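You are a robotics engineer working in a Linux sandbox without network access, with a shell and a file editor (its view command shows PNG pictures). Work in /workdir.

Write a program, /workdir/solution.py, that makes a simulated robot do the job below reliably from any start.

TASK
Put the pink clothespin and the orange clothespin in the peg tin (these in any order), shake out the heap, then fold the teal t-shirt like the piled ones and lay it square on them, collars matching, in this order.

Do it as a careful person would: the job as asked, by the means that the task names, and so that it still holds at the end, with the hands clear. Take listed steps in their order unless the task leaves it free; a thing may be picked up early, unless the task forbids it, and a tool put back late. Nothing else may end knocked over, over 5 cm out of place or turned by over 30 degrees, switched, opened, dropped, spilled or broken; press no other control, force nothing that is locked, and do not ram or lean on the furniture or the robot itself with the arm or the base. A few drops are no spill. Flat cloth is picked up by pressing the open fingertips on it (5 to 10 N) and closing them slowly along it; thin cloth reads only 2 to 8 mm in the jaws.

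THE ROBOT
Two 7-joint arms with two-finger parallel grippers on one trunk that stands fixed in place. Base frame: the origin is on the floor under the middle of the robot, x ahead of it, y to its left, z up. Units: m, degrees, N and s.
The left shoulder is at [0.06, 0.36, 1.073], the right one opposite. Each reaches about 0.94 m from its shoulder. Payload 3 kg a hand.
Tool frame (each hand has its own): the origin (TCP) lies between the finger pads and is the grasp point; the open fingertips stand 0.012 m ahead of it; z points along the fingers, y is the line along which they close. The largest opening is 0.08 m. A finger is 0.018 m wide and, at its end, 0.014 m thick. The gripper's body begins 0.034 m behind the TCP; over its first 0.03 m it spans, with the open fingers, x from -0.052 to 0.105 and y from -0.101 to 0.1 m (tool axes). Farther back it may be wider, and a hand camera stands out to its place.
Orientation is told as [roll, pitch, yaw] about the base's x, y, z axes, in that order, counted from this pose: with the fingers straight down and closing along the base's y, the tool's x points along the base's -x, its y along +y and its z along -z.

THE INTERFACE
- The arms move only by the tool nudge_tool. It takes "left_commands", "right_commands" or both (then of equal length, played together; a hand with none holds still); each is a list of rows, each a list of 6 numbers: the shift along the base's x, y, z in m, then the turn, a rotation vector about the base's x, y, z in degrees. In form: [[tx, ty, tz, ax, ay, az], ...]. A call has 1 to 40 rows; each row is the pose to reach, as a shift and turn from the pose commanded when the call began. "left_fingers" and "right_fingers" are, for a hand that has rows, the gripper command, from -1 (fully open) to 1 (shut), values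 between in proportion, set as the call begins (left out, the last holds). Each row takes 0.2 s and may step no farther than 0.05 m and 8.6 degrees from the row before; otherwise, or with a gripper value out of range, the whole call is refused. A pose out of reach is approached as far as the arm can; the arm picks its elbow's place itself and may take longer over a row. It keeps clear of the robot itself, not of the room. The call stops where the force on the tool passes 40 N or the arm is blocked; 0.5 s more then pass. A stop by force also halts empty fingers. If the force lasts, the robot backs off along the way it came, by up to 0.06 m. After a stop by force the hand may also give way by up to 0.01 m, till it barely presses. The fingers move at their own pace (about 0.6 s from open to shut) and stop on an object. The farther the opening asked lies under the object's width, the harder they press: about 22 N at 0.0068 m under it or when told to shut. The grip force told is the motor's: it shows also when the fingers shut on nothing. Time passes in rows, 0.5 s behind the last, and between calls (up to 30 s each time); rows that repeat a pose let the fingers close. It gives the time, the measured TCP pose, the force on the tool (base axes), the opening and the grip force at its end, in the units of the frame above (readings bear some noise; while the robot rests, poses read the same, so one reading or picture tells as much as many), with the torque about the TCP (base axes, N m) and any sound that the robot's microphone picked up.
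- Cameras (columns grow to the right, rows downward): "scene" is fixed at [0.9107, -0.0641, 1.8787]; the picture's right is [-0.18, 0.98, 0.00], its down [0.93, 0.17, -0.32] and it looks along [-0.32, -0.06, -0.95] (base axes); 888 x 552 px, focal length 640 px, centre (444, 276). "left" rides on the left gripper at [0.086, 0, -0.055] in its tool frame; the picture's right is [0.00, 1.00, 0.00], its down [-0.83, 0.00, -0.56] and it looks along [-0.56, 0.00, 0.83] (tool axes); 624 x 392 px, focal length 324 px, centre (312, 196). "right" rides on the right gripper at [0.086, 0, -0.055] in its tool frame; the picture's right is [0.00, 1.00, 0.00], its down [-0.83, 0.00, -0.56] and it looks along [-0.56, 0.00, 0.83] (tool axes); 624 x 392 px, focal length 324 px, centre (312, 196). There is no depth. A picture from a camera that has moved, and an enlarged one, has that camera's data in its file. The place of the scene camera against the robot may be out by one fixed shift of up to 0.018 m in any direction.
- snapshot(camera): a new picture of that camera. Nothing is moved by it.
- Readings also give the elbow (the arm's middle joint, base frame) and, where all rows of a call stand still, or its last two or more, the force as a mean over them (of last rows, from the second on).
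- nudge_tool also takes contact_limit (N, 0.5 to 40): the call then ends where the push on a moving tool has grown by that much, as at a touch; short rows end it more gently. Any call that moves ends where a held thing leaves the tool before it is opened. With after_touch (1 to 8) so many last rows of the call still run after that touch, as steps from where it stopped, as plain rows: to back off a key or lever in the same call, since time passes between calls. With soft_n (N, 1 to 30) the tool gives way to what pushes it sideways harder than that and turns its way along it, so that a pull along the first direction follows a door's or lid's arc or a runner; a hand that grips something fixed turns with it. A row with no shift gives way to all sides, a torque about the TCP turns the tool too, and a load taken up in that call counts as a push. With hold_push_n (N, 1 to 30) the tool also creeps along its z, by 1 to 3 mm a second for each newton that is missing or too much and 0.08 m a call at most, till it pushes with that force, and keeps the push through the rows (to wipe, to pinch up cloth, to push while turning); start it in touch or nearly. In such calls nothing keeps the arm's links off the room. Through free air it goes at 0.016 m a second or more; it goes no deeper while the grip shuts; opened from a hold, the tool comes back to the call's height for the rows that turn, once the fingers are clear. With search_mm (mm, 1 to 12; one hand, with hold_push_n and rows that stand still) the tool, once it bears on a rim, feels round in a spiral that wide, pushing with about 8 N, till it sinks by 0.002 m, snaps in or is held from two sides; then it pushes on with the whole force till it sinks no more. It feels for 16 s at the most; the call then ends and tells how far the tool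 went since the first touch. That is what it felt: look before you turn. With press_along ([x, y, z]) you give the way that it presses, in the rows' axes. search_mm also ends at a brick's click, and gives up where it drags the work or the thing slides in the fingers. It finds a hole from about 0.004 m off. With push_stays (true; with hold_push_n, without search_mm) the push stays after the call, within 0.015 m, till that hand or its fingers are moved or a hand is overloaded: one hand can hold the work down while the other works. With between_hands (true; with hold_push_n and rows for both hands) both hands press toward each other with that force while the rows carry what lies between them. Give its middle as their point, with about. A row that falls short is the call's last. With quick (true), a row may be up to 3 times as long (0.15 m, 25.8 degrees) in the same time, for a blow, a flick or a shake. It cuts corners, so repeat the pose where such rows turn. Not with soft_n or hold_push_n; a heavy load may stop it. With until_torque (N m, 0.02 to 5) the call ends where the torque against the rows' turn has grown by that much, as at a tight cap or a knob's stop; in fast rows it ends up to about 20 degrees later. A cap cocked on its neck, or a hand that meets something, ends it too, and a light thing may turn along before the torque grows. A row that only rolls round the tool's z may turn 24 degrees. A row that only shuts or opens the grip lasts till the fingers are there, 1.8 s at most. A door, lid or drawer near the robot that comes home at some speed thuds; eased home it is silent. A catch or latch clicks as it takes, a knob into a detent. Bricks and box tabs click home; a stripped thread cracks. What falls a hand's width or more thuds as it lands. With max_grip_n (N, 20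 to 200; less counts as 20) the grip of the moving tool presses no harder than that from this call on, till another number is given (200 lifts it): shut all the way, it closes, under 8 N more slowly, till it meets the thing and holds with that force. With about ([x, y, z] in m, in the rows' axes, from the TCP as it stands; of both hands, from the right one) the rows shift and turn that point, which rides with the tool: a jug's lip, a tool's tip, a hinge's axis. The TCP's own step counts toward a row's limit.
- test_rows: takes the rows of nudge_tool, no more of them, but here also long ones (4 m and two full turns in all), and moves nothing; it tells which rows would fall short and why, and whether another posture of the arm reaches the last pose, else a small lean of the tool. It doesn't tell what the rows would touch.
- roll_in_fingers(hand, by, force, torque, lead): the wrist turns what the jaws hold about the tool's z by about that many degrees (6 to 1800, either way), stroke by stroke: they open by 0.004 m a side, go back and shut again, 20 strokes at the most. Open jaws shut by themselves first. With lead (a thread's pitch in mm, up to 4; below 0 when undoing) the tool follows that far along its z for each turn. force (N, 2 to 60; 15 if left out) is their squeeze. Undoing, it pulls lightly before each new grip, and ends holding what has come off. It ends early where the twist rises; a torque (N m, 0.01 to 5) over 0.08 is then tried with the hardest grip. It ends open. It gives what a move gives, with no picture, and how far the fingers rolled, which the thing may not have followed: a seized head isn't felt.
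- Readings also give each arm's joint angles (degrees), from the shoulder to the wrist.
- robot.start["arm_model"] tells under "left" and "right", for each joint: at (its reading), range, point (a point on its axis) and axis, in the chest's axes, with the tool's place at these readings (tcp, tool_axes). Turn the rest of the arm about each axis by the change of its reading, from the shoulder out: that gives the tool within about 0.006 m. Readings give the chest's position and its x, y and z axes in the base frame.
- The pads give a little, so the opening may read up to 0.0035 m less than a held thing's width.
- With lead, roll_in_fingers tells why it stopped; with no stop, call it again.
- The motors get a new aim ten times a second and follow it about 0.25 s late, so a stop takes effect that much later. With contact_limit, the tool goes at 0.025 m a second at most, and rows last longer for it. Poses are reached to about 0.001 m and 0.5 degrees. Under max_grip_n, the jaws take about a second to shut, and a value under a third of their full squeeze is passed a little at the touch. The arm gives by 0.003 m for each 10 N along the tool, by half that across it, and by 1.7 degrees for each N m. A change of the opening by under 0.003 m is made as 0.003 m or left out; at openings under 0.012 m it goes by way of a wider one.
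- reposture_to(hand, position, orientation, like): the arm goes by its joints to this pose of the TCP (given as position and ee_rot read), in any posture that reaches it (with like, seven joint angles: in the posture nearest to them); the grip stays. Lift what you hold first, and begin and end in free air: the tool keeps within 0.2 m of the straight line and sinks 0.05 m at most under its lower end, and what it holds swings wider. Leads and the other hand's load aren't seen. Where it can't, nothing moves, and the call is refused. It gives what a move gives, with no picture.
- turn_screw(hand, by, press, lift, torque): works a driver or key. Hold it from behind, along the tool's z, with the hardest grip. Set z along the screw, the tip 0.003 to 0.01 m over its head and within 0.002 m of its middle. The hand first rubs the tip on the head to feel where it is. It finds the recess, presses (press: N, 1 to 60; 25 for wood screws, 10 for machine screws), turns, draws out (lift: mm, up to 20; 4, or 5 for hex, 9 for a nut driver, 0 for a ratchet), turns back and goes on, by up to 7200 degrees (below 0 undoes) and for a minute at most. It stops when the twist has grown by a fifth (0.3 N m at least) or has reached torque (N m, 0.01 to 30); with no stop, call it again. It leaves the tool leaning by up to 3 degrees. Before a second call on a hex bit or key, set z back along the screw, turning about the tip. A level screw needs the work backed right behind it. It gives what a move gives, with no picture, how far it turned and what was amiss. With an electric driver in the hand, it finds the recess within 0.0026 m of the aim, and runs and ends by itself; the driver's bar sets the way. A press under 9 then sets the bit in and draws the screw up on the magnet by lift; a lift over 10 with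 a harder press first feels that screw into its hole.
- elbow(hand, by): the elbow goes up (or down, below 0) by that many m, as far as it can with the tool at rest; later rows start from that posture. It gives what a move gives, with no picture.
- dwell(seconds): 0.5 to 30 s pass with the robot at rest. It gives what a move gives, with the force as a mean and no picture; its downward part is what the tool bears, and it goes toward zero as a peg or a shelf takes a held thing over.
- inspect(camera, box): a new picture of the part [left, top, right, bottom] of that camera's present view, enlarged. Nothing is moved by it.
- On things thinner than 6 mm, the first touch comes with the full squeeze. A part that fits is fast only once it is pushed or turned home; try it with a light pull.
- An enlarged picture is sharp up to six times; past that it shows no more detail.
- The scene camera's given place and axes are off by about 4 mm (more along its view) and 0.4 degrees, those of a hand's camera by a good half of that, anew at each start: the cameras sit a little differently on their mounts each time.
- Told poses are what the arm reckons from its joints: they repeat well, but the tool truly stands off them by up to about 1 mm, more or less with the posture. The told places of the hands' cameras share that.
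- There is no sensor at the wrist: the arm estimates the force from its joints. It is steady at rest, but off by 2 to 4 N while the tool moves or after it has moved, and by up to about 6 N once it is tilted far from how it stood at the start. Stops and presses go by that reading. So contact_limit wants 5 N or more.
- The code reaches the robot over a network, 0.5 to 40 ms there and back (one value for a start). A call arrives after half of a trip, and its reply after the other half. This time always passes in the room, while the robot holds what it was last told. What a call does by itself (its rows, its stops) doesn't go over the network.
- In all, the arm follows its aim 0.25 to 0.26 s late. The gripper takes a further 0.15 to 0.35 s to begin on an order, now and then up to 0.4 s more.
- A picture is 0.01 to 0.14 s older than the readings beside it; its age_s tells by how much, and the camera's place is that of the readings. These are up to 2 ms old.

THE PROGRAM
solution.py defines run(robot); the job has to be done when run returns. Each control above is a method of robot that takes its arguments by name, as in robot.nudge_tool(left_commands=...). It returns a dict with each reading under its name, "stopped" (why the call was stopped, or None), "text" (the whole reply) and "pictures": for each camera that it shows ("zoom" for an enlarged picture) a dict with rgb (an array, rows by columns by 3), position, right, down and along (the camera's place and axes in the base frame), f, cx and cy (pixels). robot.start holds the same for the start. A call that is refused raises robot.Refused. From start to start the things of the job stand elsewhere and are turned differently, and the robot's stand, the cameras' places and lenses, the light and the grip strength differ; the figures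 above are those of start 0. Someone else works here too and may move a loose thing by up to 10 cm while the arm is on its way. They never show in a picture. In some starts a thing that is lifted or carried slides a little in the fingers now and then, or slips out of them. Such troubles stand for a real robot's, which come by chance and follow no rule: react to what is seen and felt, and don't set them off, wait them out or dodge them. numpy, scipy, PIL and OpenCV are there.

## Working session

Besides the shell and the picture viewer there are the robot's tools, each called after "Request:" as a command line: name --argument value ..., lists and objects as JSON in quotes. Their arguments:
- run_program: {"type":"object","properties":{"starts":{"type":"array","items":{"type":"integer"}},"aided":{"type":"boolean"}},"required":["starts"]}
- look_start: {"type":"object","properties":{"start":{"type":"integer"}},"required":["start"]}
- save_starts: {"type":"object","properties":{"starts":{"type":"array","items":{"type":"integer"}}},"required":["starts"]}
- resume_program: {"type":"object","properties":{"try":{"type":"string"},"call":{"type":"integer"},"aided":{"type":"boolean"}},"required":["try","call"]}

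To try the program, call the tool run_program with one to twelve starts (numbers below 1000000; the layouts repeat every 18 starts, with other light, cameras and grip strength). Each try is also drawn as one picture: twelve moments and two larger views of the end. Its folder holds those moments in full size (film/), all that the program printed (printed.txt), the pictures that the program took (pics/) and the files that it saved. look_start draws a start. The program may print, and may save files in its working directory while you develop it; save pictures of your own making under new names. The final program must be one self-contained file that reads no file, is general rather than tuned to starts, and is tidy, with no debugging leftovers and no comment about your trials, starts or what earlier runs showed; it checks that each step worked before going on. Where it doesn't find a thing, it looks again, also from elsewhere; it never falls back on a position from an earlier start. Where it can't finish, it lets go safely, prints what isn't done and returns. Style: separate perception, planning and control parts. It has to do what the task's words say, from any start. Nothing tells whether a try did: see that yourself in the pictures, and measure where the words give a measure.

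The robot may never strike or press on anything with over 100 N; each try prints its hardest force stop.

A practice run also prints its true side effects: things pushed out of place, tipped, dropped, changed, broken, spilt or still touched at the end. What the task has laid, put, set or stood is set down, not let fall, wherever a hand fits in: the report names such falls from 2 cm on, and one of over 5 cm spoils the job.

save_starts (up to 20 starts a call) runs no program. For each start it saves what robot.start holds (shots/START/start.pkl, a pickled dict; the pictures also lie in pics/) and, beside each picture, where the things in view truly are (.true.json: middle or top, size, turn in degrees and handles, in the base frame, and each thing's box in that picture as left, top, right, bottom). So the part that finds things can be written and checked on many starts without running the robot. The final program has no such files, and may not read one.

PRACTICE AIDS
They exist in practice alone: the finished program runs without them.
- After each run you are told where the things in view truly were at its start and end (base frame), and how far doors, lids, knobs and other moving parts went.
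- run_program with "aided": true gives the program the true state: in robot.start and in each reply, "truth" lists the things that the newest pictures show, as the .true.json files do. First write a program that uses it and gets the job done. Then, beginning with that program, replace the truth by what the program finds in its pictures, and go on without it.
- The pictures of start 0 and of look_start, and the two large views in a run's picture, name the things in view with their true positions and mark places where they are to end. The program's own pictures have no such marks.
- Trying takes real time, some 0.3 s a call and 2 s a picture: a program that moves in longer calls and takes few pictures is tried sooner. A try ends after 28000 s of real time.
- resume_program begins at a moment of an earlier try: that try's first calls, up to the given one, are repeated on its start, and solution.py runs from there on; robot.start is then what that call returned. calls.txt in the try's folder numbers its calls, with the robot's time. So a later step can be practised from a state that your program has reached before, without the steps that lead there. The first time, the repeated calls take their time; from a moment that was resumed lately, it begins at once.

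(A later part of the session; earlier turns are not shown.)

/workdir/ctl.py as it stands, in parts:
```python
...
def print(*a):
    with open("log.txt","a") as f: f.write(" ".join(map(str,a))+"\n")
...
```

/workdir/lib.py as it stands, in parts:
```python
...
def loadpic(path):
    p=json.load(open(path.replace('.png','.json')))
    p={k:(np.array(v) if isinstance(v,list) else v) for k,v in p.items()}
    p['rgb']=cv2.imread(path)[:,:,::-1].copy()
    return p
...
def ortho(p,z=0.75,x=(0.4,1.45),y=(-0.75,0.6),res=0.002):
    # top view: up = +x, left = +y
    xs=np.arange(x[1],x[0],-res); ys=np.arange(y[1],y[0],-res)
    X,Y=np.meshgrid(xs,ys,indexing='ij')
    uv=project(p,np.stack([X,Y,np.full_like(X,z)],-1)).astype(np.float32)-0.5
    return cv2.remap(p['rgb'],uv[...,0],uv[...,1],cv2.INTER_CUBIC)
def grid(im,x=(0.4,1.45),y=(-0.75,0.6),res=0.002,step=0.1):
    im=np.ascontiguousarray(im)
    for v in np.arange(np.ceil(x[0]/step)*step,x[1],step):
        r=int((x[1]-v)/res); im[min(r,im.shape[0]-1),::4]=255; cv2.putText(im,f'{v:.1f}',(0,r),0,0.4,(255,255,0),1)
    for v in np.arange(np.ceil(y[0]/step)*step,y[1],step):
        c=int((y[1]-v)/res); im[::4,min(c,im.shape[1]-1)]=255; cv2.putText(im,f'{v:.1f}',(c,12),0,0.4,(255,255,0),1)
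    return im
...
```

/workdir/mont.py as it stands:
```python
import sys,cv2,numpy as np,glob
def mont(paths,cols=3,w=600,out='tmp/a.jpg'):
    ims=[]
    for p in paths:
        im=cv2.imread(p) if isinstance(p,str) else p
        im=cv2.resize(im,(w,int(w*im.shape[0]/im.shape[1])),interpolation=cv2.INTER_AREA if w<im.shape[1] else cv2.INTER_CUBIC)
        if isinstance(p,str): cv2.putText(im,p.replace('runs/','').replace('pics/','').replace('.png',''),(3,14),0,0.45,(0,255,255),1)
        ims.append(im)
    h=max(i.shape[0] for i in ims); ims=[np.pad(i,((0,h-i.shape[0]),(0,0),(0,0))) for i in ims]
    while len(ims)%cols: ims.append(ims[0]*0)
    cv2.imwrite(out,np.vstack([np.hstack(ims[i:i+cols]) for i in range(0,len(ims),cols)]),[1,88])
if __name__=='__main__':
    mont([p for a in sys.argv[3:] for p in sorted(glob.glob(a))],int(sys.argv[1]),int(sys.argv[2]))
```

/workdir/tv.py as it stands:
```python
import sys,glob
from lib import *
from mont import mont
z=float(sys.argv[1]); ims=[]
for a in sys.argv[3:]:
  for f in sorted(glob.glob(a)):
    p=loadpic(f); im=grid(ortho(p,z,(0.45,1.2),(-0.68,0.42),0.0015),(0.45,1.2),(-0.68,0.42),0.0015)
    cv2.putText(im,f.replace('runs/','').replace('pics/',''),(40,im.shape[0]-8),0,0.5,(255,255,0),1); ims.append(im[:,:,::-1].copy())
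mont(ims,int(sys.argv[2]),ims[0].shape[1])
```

View /workdir/start0/pics/000_scene.png

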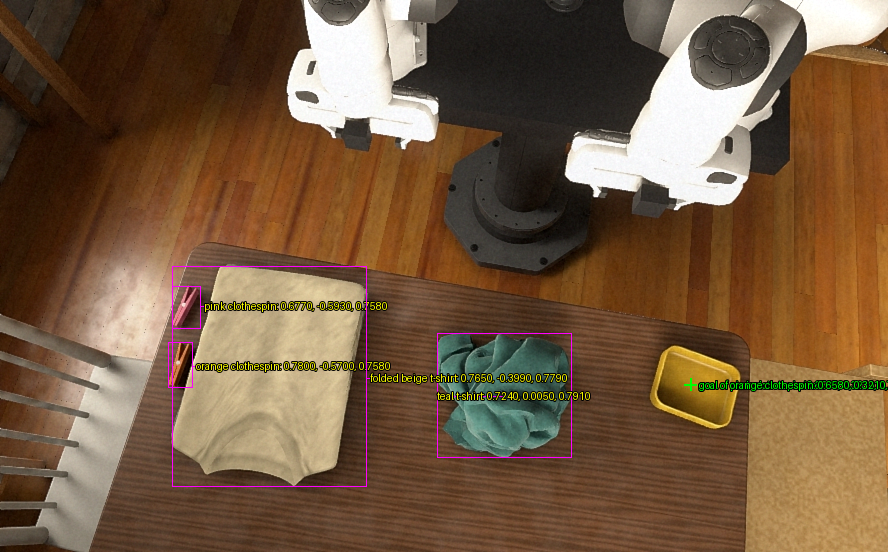

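View /workdir/runs/016_start7/film.png

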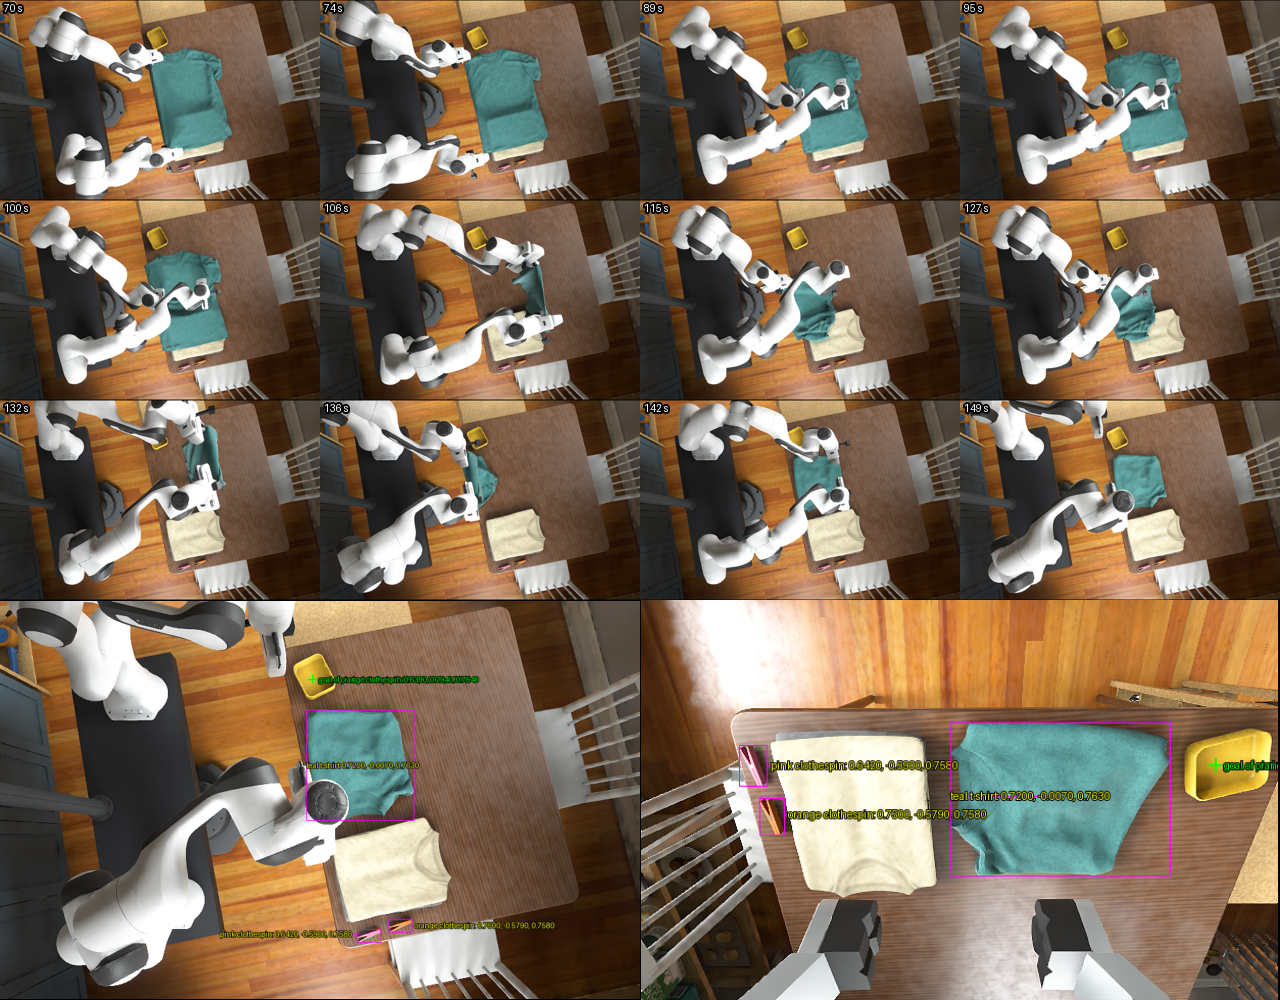

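```bash
cd /workdir && cat runs/006_start7/solution.py | sed -n '/^def run/,$p'; cat shots/0/pics/000_scene.true.json | head -c 3000; cat runs/016_start7/printed.txt | tail -30; cat kin.py; cat clear.py
```

```text
def run(robot):
    c=Ctl(robot); print('wall',time.time())
    n=STARTX[robot.start['left_position'][0]]
    t=[x for x in robot.start['truth'] if x['name']=='teal t-shirt'][0]
    p=np.array(t['own_corners'][2]); ctr=np.array(t['centre'])
    p=p+0.005*(ctr-p)/np.linalg.norm(ctr-p)
    c.move('right',[0.5,-0.30,1.1],fwd(90,0))
    pinch(c,'left',p,0)
    c.path({'left':[([0.68,0.02,1.2],lean('left',[0.68,0],-30,45)),([0.66,-0.04,1.6],lean('left',[0.66,0],-30,88))]},tag='up',hold=2)
    P,R=c.cmd['left']
    c.path({'left':[([0.66,-0.04,1.52],R),([0.64,0.14,1.38],lean('left',[0.62,0.24],-15,70))]},tag='tail')
    K=shirt(c,'right')
    p=K[0]+[0,0.01,0]
    pinch(c,'right',p,90,gap=0.05)
    Rl=fwd(-90,35); Rr=fwd(90,35)
    c.path({'left':[([0.6,0.28,1.45],None),([0.56,0.35,1.30],Rl)],'right':[([0.6,-0.1,1.05],None),([0.56,-0.38,1.30],Rr)]},tag='diag',hold=1)
    c.path({'left':[([0.60,0.35,1.22],Rl),([0.84,0.33,1.02],Rl),([0.86,0.22,0.88],Rl)],'right':[([0.60,-0.38,1.22],Rr),([0.84,-0.38,1.02],Rr),([0.84,-0.38,0.95],Rr)]},tag='lay')
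    c.move('left',f=fing(0.04),tag='open')
    c.path({'left':[([0.8,0.2,1.05],None),([0.55,0.05,1.1],rpy(0,0,0))]},tag='view')
    K=shirt(c,'left')
    p=K[3]+[0.015,0,0]
    pinch(c,'left',p,-90+40,gap=0.04)
    yl,yr=0.055,-0.47
    def both(x,z,tilt,dz=0.09): 
        a=np.array([x,yl,z+dz/2]); b=np.array([x,yr,z-dz/2]); return (a,auto('left',a,-90,30,0.68)),(b,auto('right',b,90,30,0.68))
    a,b=both(0.45,1.42,40)
    c.path({'left':[([0.62,-0.05,1.1],None),a],'right':[([0.7,-0.42,1.15],None),b]},tag='side',hold=3)
    shirt(c)
    V=n%3
    tr={0:[(0.58,1.42,48),(0.71,1.42,58),(0.80,1.40,66),(0.80,1.36,66),(0.76,1.24,58),(0.71,1.12,48),(0.67,1.0,38)],
        1:[(0.58,1.42,48),(0.71,1.42,58),(0.80,1.40,66),(0.76,1.28,58),(0.71,1.15,48),(0.67,1.02,38)],
        2:[(0.55,1.42,48),(0.65,1.42,54),(0.75,1.40,62),(0.82,1.34,66),(0.82,1.24,62),(0.76,1.12,52),(0.68,1.0,40)]}[V]
    rows=[both(*r) for r in tr]
    c.rows({'left':[r[0] for r in rows],'right':[r[1] for r in rows]},quick=True,tag='fling')
    shirt(c)
    c.move2([0.47,yl,0.80],fwd(-90,25),[0.575,yr,0.825],fwd(90,20),tag='drag')
    shirt(c)
    c.move2(f=fing(0.04),tag='open')
    c.move2([0.44,yl,0.9],None,[0.55,yr,0.92],None)
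    K=view(c)
    hm=(K[0]+K[1])/2; v=K[4]-hm; v[2]=0; v/=np.linalg.norm(v); u=np.array([-v[1],v[0],0])
    hm=hm+u*0
    ps=K[4]+0.143*u-0.055*v; ph=hm+0.143*u+0.02*v; ps[2]=0.75; ph[2]=0.79
    pinch2(c,{'left':ps,'right':ph},{'left':-90,'right':90},gap=0.03)
    c.snap('left'); c.snap('right')
    d=np.linalg.norm(ps-ph)+0.005; yr=ph[1]; yl=yr+d
    def b2(x,z,tilt,dr=0.03): return {h:(p,auto(h,p,w,15) if x>0.7 or z>1 else fwd(w,tilt)) for h,p,w in (('left',np.array([x,yl,z]),-90),('right',np.array([x,yr,z+dr]),90))}
    def go(L,**k): c.path({h:[b2(*w)[h] for w in L] for h in ('left','right')},**k)
    go([(0.66,1.0,15),(0.58,1.27,30)],tag='lift',hold=2)
    shirt(c)
    W=(n//3)%2
    if W==0: go([(0.64,1.22,35),(0.88,1.03,50)],tag='flap2')
    else: go([(0.64,1.20,35),(0.90,1.0,52),(0.90,0.97,52)],tag='flap2')
    shirt(c)
    go([(0.80,0.93,38),(0.68,0.82,22),(0.58,0.785,20,0.04)],tag='over')
    shirt(c); c.snap('left'); c.snap('right')
    c.move2(f=fing(0.03),tag='open')
    go([(0.54,0.88,20)])
    view(c)
    print('wall',time.time())
{"time_s": 0.0, "things": [{"name": "pink clothespin", "centre": [0.677, -0.593, 0.758], "size": [0.018, 0.076, 0.016], "yaw": -98.0, "tilt": 0, "foot_top_z": [0.75, 0.766], "box": [172, 286, 200, 328]}, {"name": "peg tin inside", "top": [0.658, 0.321, 0.754], "size": [0.124, 0.104], "yaw": -101.0}, {"name": "orange clothespin", "centre": [0.78, -0.57, 0.758], "size": [0.018, 0.076, 0.016], "yaw": -90.0, "tilt": 0, "foot_top_z": [0.75, 0.766], "box": [168, 342, 192, 387]}, {"name": "teal t-shirt", "centre": [0.724, 0.005, 0.791], "corners": [[0.789, 0.09, 0.808], [0.624, 0.069, 0.758], [0.649, -0.124, 0.759], [0.827, -0.066, 0.759]], "top_z": 0.881, "own_corners": [[0.629, -0.008, 0.759], [0.732, 0.027, 0.751], [0.638, -0.102, 0.758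], [0.649, 0.069, 0.751]], "lies_open": 0.12, "neck": [0.83, -0.029, 0.754], "box": [437, 333, 571, 457]}, {"name": "folded beige t-shirt", "centre": [0.765, -0.399, 0.779], "size": [0.286, 0.372, 0.02], "yaw": -87.0, "tilt": 0, "foot_top_z": [0.77, 0.789], "box": [172, 266, 366, 486]}]}import numpy as np, pickle
from scipy.spatial.transform import Rotation as Rot
from scipy.optimize import least_squares
from ctl import rpy, frame
M=pickle.load(open('/workdir/shots/0/start.pkl','rb'))['arm_model']
CH=np.array([0,0,1.073])
def rod(a,t):
    K=np.array([[0,-a[2],a[1]],[a[2],0,-a[0]],[-a[1],a[0],0]]); return np.eye(3)+np.sin(t)*K+(1-np.cos(t))*K@K
def fk(h,q,full=False):
    m=M[h]; R=np.eye(3); t=np.zeros(3); pts=[]; axs=[]
    for i in range(7):
        a=np.array(m['axis'][i]); a/=np.linalg.norm(a); p=np.array(m['point'][i])
        pts.append(R@p+t+CH); axs.append(R@a)
        Ri=rod(a,np.radians(q[i]-m['at'][i])); t=t+R@(p-Ri@p); R=R@Ri
    P=R@np.array(m['tcp'])+t+CH; T=R@np.array(m['tool_axes']).T
    return (P,T,np.array(pts),np.array(axs)) if full else (P,T)
def ik(h,p,R,q0=None,it=60):
    m=M[h]; q=np.array(m['at'] if q0 is None else q0,float); lo,hi=np.array(m['range']).T
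    for _ in range(it):
        P,T,pts,axs=fk(h,q,True)
        e=np.r_[np.array(p)-P,0.3*Rot.from_matrix(R@T.T).as_rotvec()]
        if np.linalg.norm(e)<2e-4: break
        J=np.vstack([np.cross(axs,P-pts).T,0.3*axs.T])
        free=np.ones(7,bool)
        for _ in range(2):
            Jf=J*free; dq=np.degrees(Jf.T@np.linalg.solve(Jf@Jf.T+1e-4*np.eye(6),e))
            free&=~(((q>=hi-1e-6)&(dq>0))|((q<=lo+1e-6)&(dq<0)))
        dq*=min(1,10/max(1e-9,np.abs(dq).max()))
        q=np.clip(q+dq,lo,hi)
    return q,np.linalg.norm(e[:3]),np.degrees(np.linalg.norm(e[3:])/0.3)
def follow(h,way,q0=None,verbose=True):
    q=np.array(M[h]['at'] if q0 is None else q0,float)
    for p,R in way:
        P,T=fk(h,q); rv=Rot.from_matrix(R@T.T).as_rotvec(); worst=0
        for i in range(1,11):
            q,e,a=ik(h,P+(np.array(p)-P)*i/10,Rot.from_rotvec(rv*i/10).as_matrix()@T,q); worst=max(worst,e)
        if verbose: print(h,np.round(p,2),'q',np.round(q),'err %.3f %.1f worst %.3f'%(e,a,worst))
    return q
def ik3(h,p,R,q3=0,yaw=None):
    """posture with joint 3 held"""
    sh=np.array([0.06,0.36 if h=='left' else -0.36]); az=-np.degrees(np.arctan2(*(np.array(p[:2])-sh)[::-1]))
    best=None
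    for q7 in (-150,-60,30,100):
        def f(x):
            P,T=fk(h,np.insert(x,2,q3)); return np.r_[P-p,0.3*Rot.from_matrix(R@T.T).as_rotvec()]
        lo,hi=np.delete(np.array(M[h]['range']),2,0).T
        r=least_squares(f,np.clip([az,20,100,0,50,q7],lo+1,hi-1),bounds=(lo,hi))
        k=r.cost*1e6+abs(r.x[3])/100
        if best is None or k<best[0]: best=(k,np.insert(r.x,2,q3))
    return best[1]
from kin import *
def segs(h,q):
    P,T,pts,axs=fk(h,q,True)
    return [pts[1],pts[3],pts[5],pts[6],P-0.10*T[:,2],P]
def clearance(ql,qr):
    def dense(S): return np.array([a+(b-a)*t for a,b in zip(S,S[1:]) for t in np.linspace(0,1,8)])
    A,B=dense(segs('left',ql)),dense(segs('right',qr)); D=np.linalg.norm(A[:,None]-B[None],axis=2); i,j=np.unravel_index(D.argmin(),D.shape)
    return round(D.min(),3),i//8,j//8
```

```bash
cd /workdir && ls runs/016_start7/pics | grep png | tr '\n' ' '; echo; ls runs/006_start7/pics | grep png | tr '\n' ' '; echo;  ls runs/007_start7/pics | grep png | tr '\n' ' '; echo; ls runs/008_start7/pics | grep png | tr '\n' ' '; echo; grep SHIRT runs/016_start7/log.txt; python3 mont.py 6 300 'shots/?/pics/000_scene.png' 'shots/??/pics/000_scene.png'
```

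```text
049_scene.png 053_scene.png 068_scene.png 070_scene.png 072_scene.png 073_left.png 074_right.png 076_scene.png 080_right.png 081_scene.png 086_right.png 088_right.png 089_left.png 090_scene.png 092_scene.png 094_scene.png 095_left.png 096_right.png 098_scene.png 099_left.png 100_right.png 102_scene.png 105_scene.png 108_left.png 109_right.png 110_scene.png 
000_left.png 000_right.png 000_scene.png 009_right.png 020_left.png 027_scene.png 
034_scene.png 036_scene.png 038_scene.png 040_scene.png 042_scene.png 044_scene.png 046_scene.png 048_scene.png 
025_left.png 035_scene.png 037_scene.png 039_scene.png 041_scene.png 043_scene.png 045_scene.png 047_scene.png 049_scene.png 051_scene.png 056_left.png 057_right.png 058_scene.png 
   SHIRT [[0.527, -0.479, 0.718], [0.953, -0.449, 0.802], [0.988, 0.071, 0.751], [0.635, 0.034, 0.751]] [0.711, 0.18, 0.752] 0.82 [[1.008, 0.084, 0.766], [0.514, 0.139, 0.748], [0.527, -0.479, 0.718], [0.963, -0.456, 0.796]] 0.802
   SHIRT [[0.521, -0.461, 0.719], [0.948, -0.445, 0.804], [0.985, 0.066, 0.752], [0.634, 0.021, 0.751]] [0.711, 0.166, 0.752] 0.79 [[1.008, 0.074, 0.755], [0.514, 0.126, 0.749], [0.521, -0.461, 0.719], [0.958, -0.452, 0.8]] 0.804
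   SHIRT [[0.549, -0.042, 0.85], [0.773, -0.223, 0.857], [0.843, -0.274, 0.918], [0.561, -0.01, 0.892]] [0.707, -0.113, 0.836] 0.11 [[0.568, 0.06, 0.906], [0.499, -0.041, 1.125], [0.852, -0.281, 0.948], [0.894, -0.182, 0.907]] 1.184
   SHIRT [[0.862, -0.012, 0.791], [0.845, -0.279, 0.801], [0.893, -0.383, 0.846], [0.901, -0.007, 0.834]] [0.904, -0.162, 0.775] 0.12 [[0.846, 0.03, 1.065], [0.866, -0.38, 1.067], [0.932, -0.383, 0.882], [0.951, 0.032, 0.847]] 1.121
   SHIRT [[0.758, -0.017, 0.752], [0.758, -0.294, 0.796], [0.693, -0.378, 0.791], [0.716, 0.019, 0.751]] [0.778, -0.183, 0.752] 0.38 [[0.741, 0.038, 0.751], [0.472, -0.007, 0.766], [0.481, -0.396, 0.764], [0.711, -0.396, 0.802]] 0.84
   SHIRT [[0.759, -0.017, 0.752], [0.758, -0.293, 0.795], [0.693, -0.378, 0.791], [0.716, 0.019, 0.751]] [0.778, -0.183, 0.752] 0.38 [[0.741, 0.038, 0.751], [0.472, -0.007, 0.766], [0.503, -0.392, 0.716], [0.711, -0.396, 0.802]] 0.84
   SHIRT [[0.725, -0.022, 0.876], [0.758, -0.293, 0.795], [0.693, -0.378, 0.791], [0.74, 0.003, 0.751]] [0.778, -0.149, 0.793] 0.35 [[0.734, 0.028, 0.792], [0.468, -0.013, 0.778], [0.505, -0.387, 0.712], [0.711, -0.396, 0.802]] 0.905
   SHIRT [[0.793, -0.086, 1.252], [0.713, -0.057, 0.839], [0.642, -0.086, 0.773], [0.783, -0.034, 1.113]] [0.788, -0.144, 1.116] 0.11 [[0.554, 0.111, 0.902], [0.516, 0.079, 0.904], [0.774, -0.169, 1.193], [0.807, -0.068, 1.256]] 1.281
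   SHIRT [[0.851, -0.152, 1.259], [0.867, -0.043, 0.829], [0.786, -0.039, 0.764], [0.881, -0.114, 1.122]] [0.805, -0.191, 1.109] 0.11 [[0.894, 0.114, 1.213], [0.78, 0.169, 0.9], [0.796, -0.194, 1.042], [0.865, -0.162, 1.26]] 1.285
   SHIRT [[0.567, -0.147, 1.043], [0.7, -0.05, 0.755], [0.645, -0.052, 0.751], [0.59, -0.112, 0.903]] [0.515, -0.196, 0.918] 0.17 [[0.536, 0.143, 0.924], [0.505, -0.202, 0.993], [0.542, -0.219, 0.846], [0.642, 0.17, 0.76]] 1.078
   SHIRT [[0.865, -0.142, 0.754], [0.721, -0.049, 0.752], [0.665, -0.05, 0.751], [0.741, -0.113, 0.751]] [0.696, -0.198, 0.752] 0.32 [[0.873, 0.121, 0.764], [0.592, 0.171, 0.771], [0.564, -0.183, 0.762], [0.885, -0.162, 0.762]] 0.8
   SHIRT [[0.86, -0.144, 0.756], [0.721, -0.049, 0.752], [0.665, -0.05, 0.751], [0.741, -0.112, 0.751]] [0.694, -0.199, 0.752] 0.33 [[0.867, 0.124, 0.767], [0.592, 0.171, 0.771], [0.564, -0.183, 0.761], [0.884, -0.165, 0.759]] 0.8
   SHIRT [[0.86, -0.144, 0.756], [0.721, -0.049, 0.752], [0.665, -0.05, 0.751], [0.741, -0.112, 0.751]] [0.694, -0.199, 0.752] 0.33 [[0.867, 0.124, 0.767], [0.592, 0.171, 0.771], [0.564, -0.183, 0.761], [0.884, -0.165, 0.759]] 0.8
```

View /workdir/tmp/a.jpg

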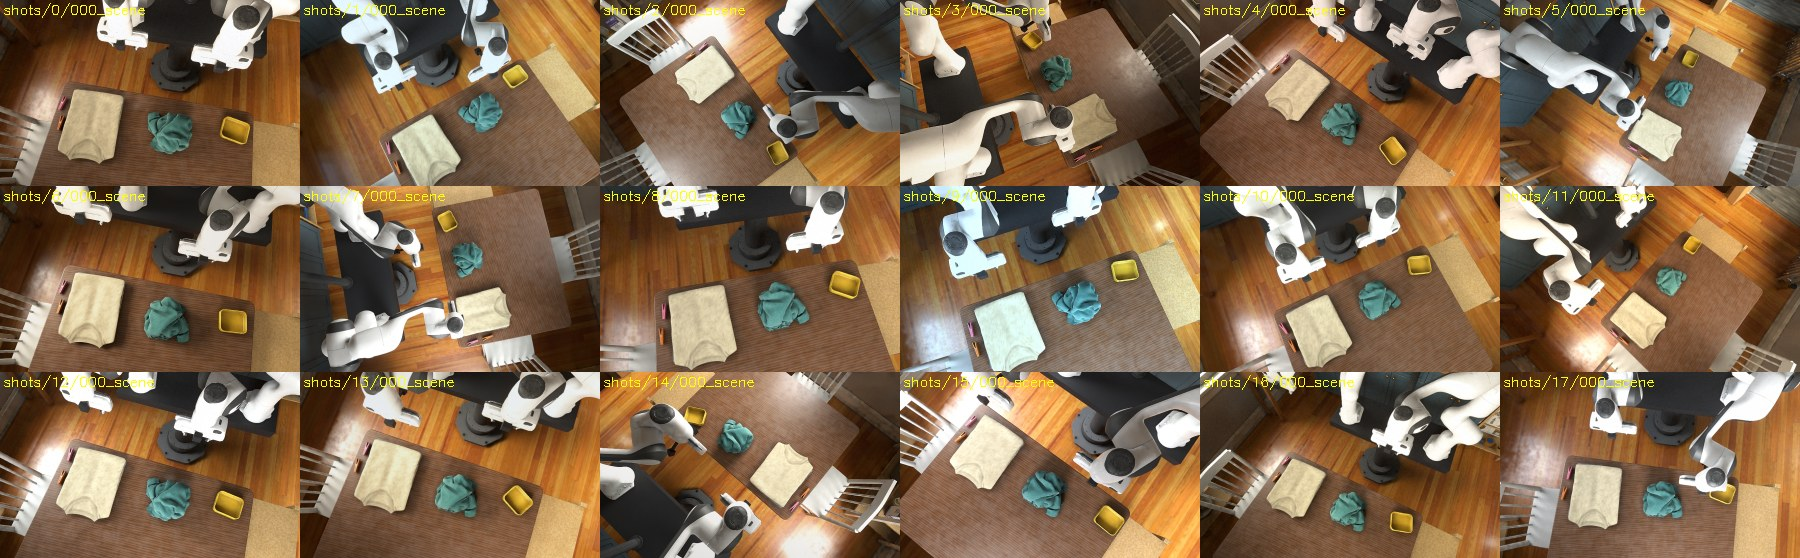

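```bash
cd /workdir && python3 tv.py 0.75 3 'runs/006_start[137]/pics/009_right.png' 'runs/006_start[137]/pics/020_left.png' && cp tmp/a.jpg tmp/b.jpg && python3 tv.py 0.75 3 'runs/008_start7/pics/025_left.png' 'runs/016_start7/pics/049_scene.png' 'runs/016_start7/pics/080_right.png' 'runs/016_start7/pics/10[89]_*.png' 'runs/016_start7/pics/110_*.png'
```

```text
(no output)
```

View /workdir/tmp/b.jpg

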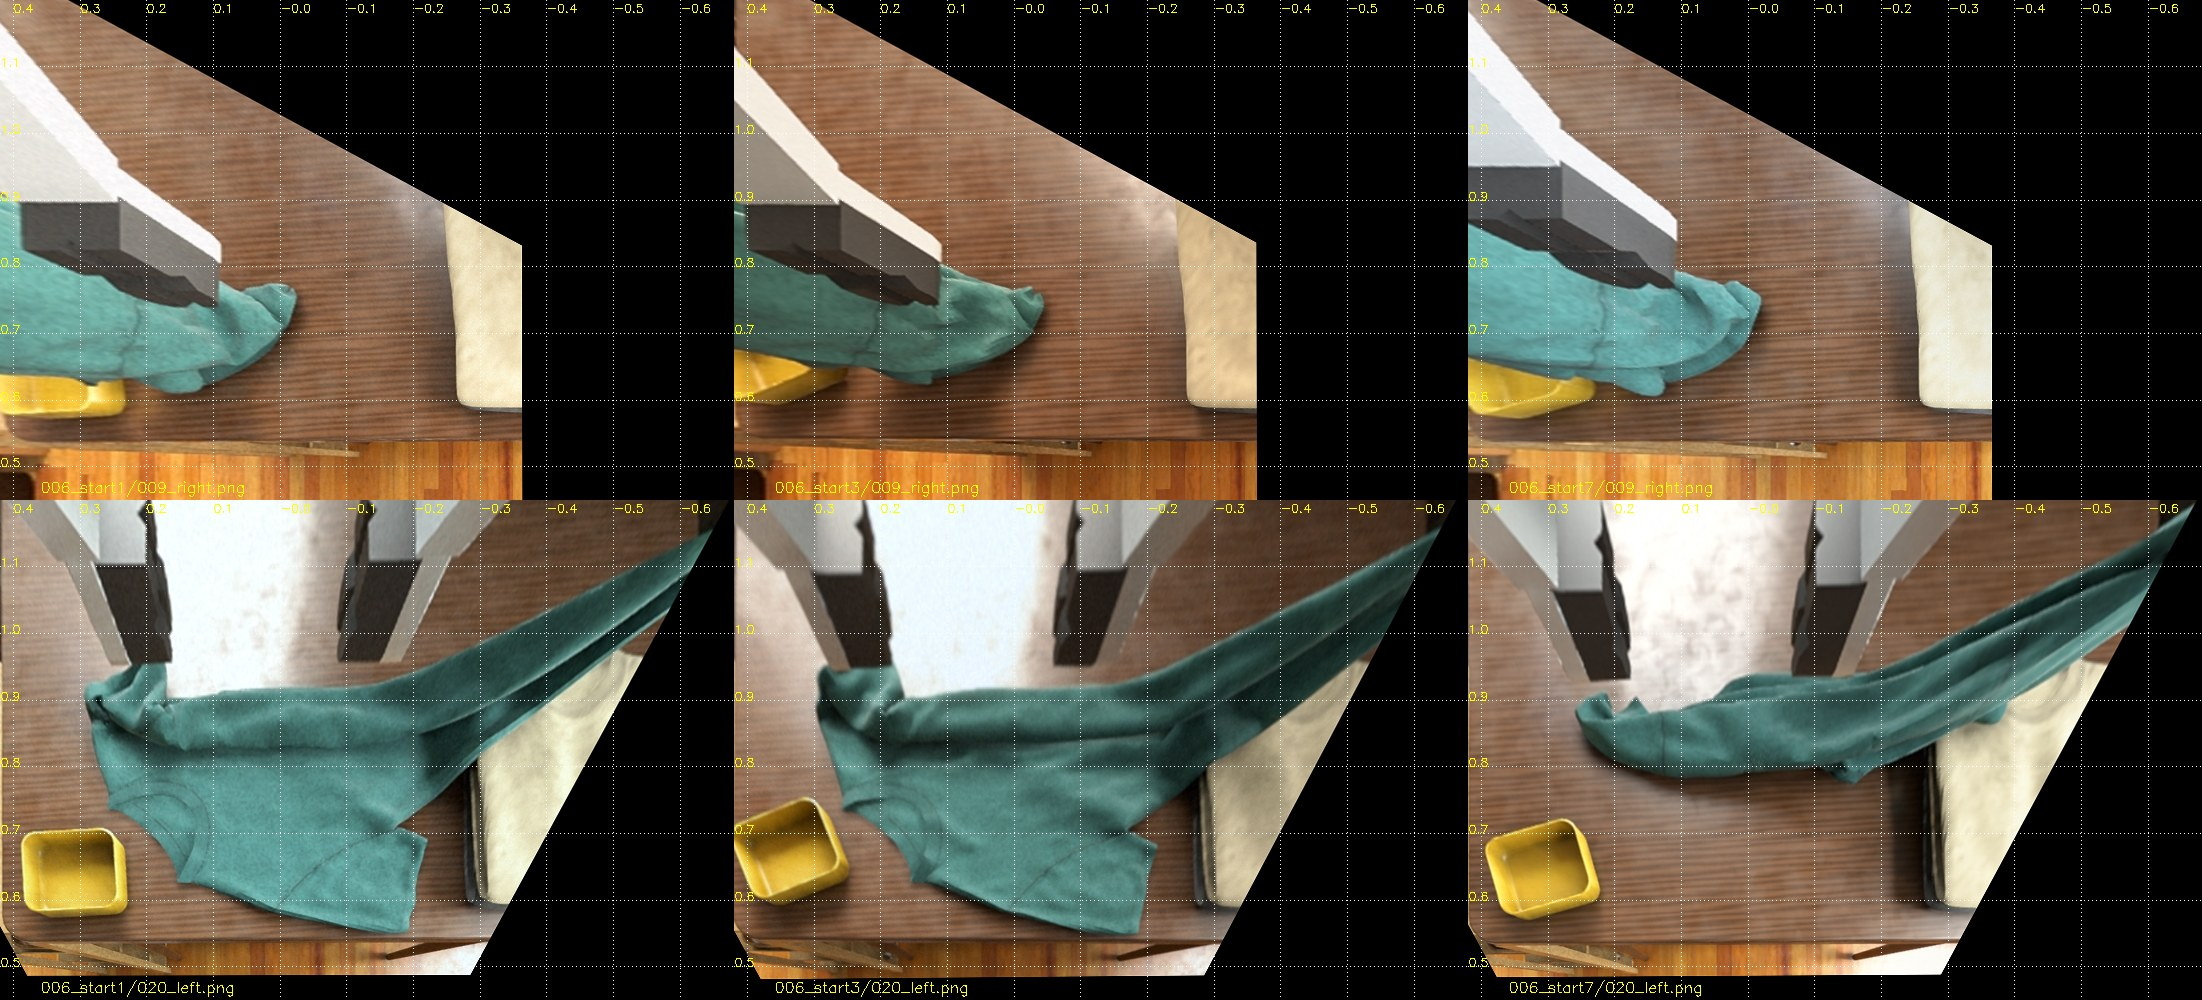

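View /workdir/tmp/a.jpg

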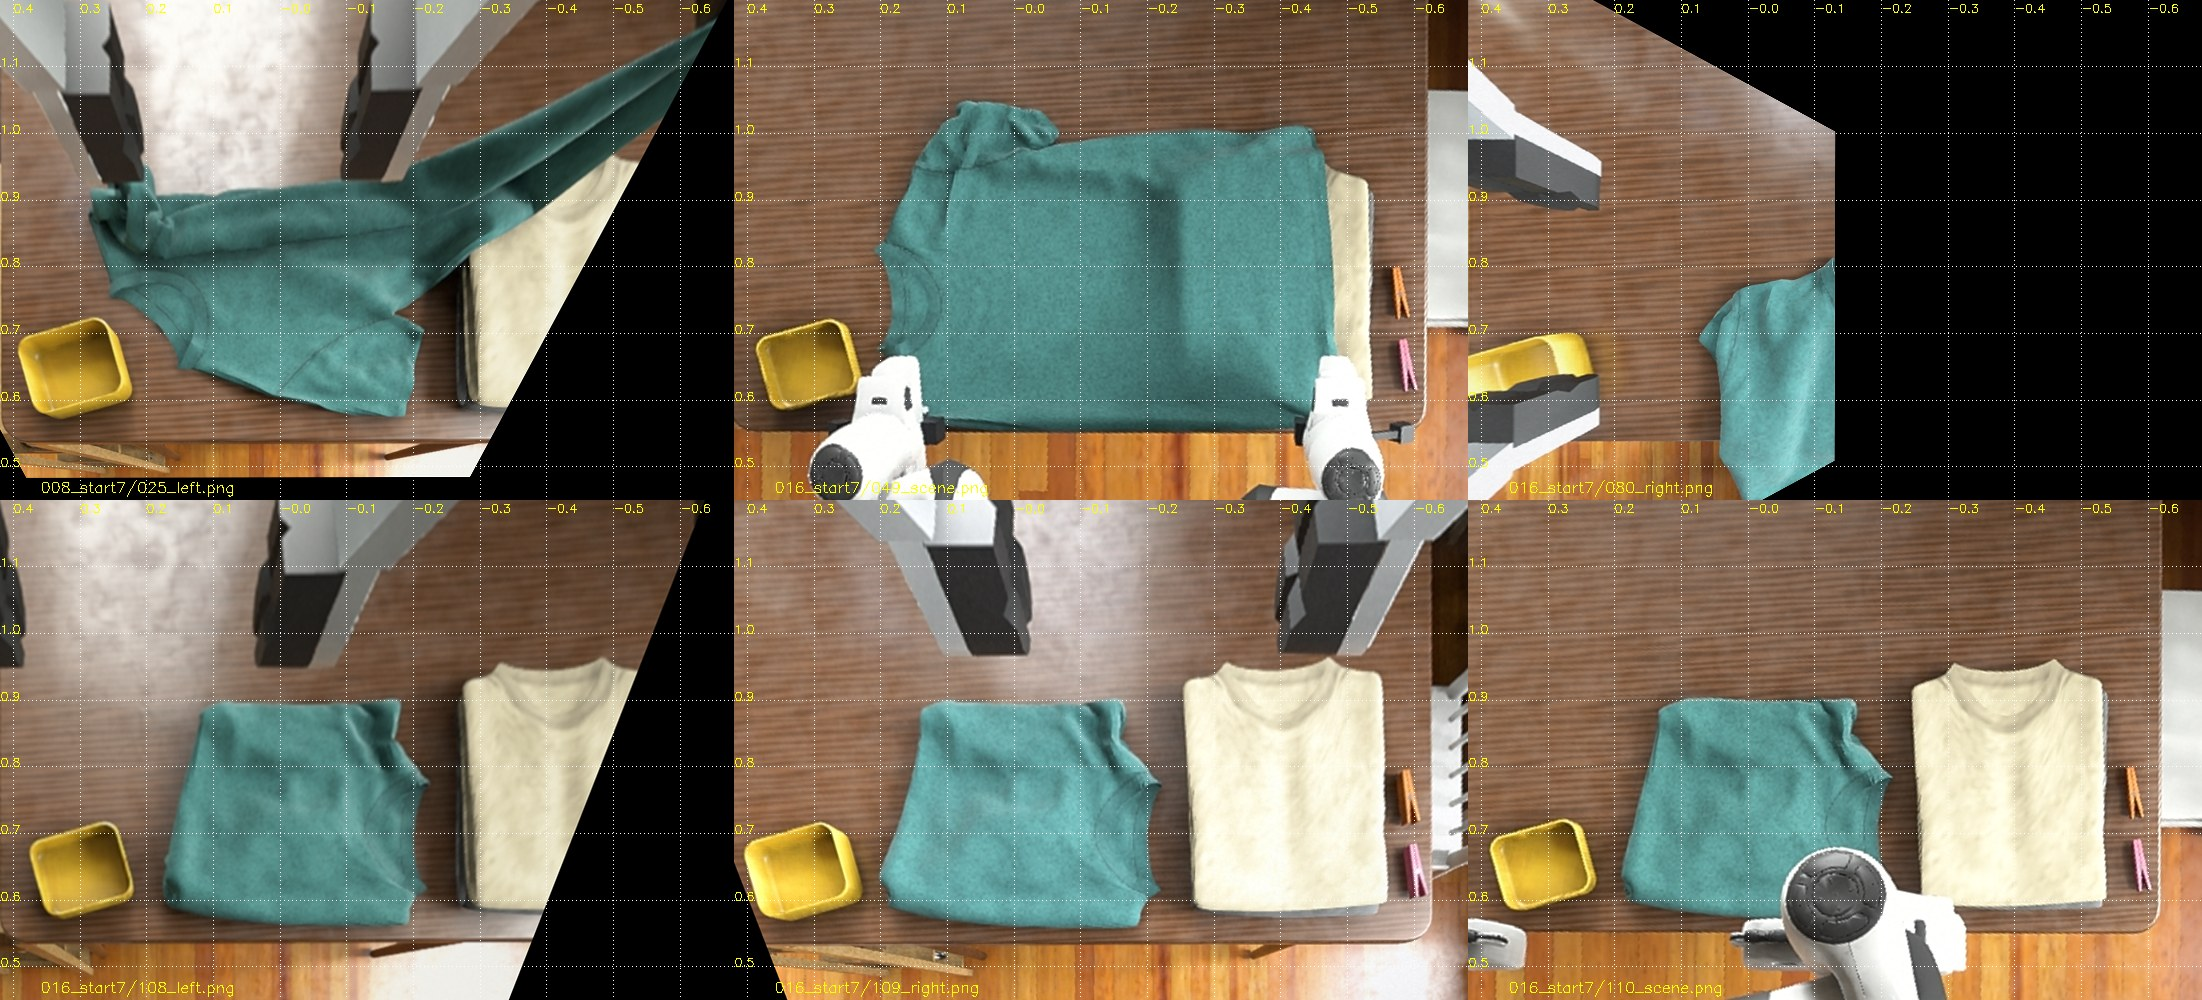

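```bash
cd /workdir && which gcc cc g++ clang tcc; python3 -c "import numba" 2>&1; python3 -c "import mujoco; print(mujoco.__version__)"; for r in runs/006_start{0,1,2,3,4,11,17} runs/0{09,10,11,12,13,14,15}_start7; do echo $r $(ls $r/pics | grep png | tail -4 | tr '\n' ' '); done; python3 - <<'E'
import glob,cv2,numpy as np
from lib import *
from mont import mont
ims=[]
for r in sorted(glob.glob('runs/006_*'))+sorted(glob.glob('runs/009*')+glob.glob('runs/01[0-5]*')):
    f=sorted(glob.glob(r+'/pics/*_scene.png'))[-1]
    p=loadpic(f); im=grid(ortho(p,0.75,(0.45,1.15),(-0.65,0.4),0.0025),(0.45,1.15),(-0.65,0.4),0.0025)
    cv2.putText(im,f[5:].replace('pics/',''),(40,im.shape[0]-8),0,0.45,(255,255,0),1); ims.append(im[:,:,::-1].copy())
mont(ims,4,420)
E
```

```text
Traceback (most recent call last):
  File "<string>", line 1, in <module>
    import numba
ModuleNotFoundError: No module named 'numba'
3.10.0
runs/006_start0 000_scene.png 009_right.png 021_left.png 027_scene.png
runs/006_start1 000_scene.png 009_right.png 020_left.png 026_scene.png
runs/006_start2 051_right.png 056_left.png 057_right.png 058_scene.png
runs/006_start3 000_scene.png 009_right.png 020_left.png 026_scene.png
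runs/006_start4 000_scene.png 010_right.png 021_left.png 028_scene.png
runs/006_start11 000_scene.png 009_right.png 020_left.png 026_scene.png
runs/006_start17 053_right.png 058_left.png 059_right.png 060_scene.png
runs/009_start7 069_scene.png 073_left.png 074_right.png 075_scene.png
runs/010_start7 067_scene.png 071_left.png 072_right.png 073_scene.png
runs/011_start7 000_left.png 000_right.png 000_scene.png
runs/012_start7 072_left.png 073_right.png 075_scene.png 076_left.png
runs/013_start7 096_scene.png 098_left.png 099_right.png 100_scene.png
runs/014_start7 000_right.png 000_scene.png 001_scene.png 007_scene.png
runs/015_start7 097_scene.png 099_left.png 100_right.png 101_scene.pngwhich: no gcc in (/usr/local/sbin:/usr/local/bin:/usr/sbin:/usr/bin:/sbin:/bin)
which: no cc in (/usr/local/sbin:/usr/local/bin:/usr/sbin:/usr/bin:/sbin:/bin)
which: no g++ in (/usr/local/sbin:/usr/local/bin:/usr/sbin:/usr/bin:/sbin:/bin)
which: no clang in (/usr/local/sbin:/usr/local/bin:/usr/sbin:/usr/bin:/sbin:/bin)
which: no tcc in (/usr/local/sbin:/usr/local/bin:/usr/sbin:/usr/bin:/sbin:/bin)
```

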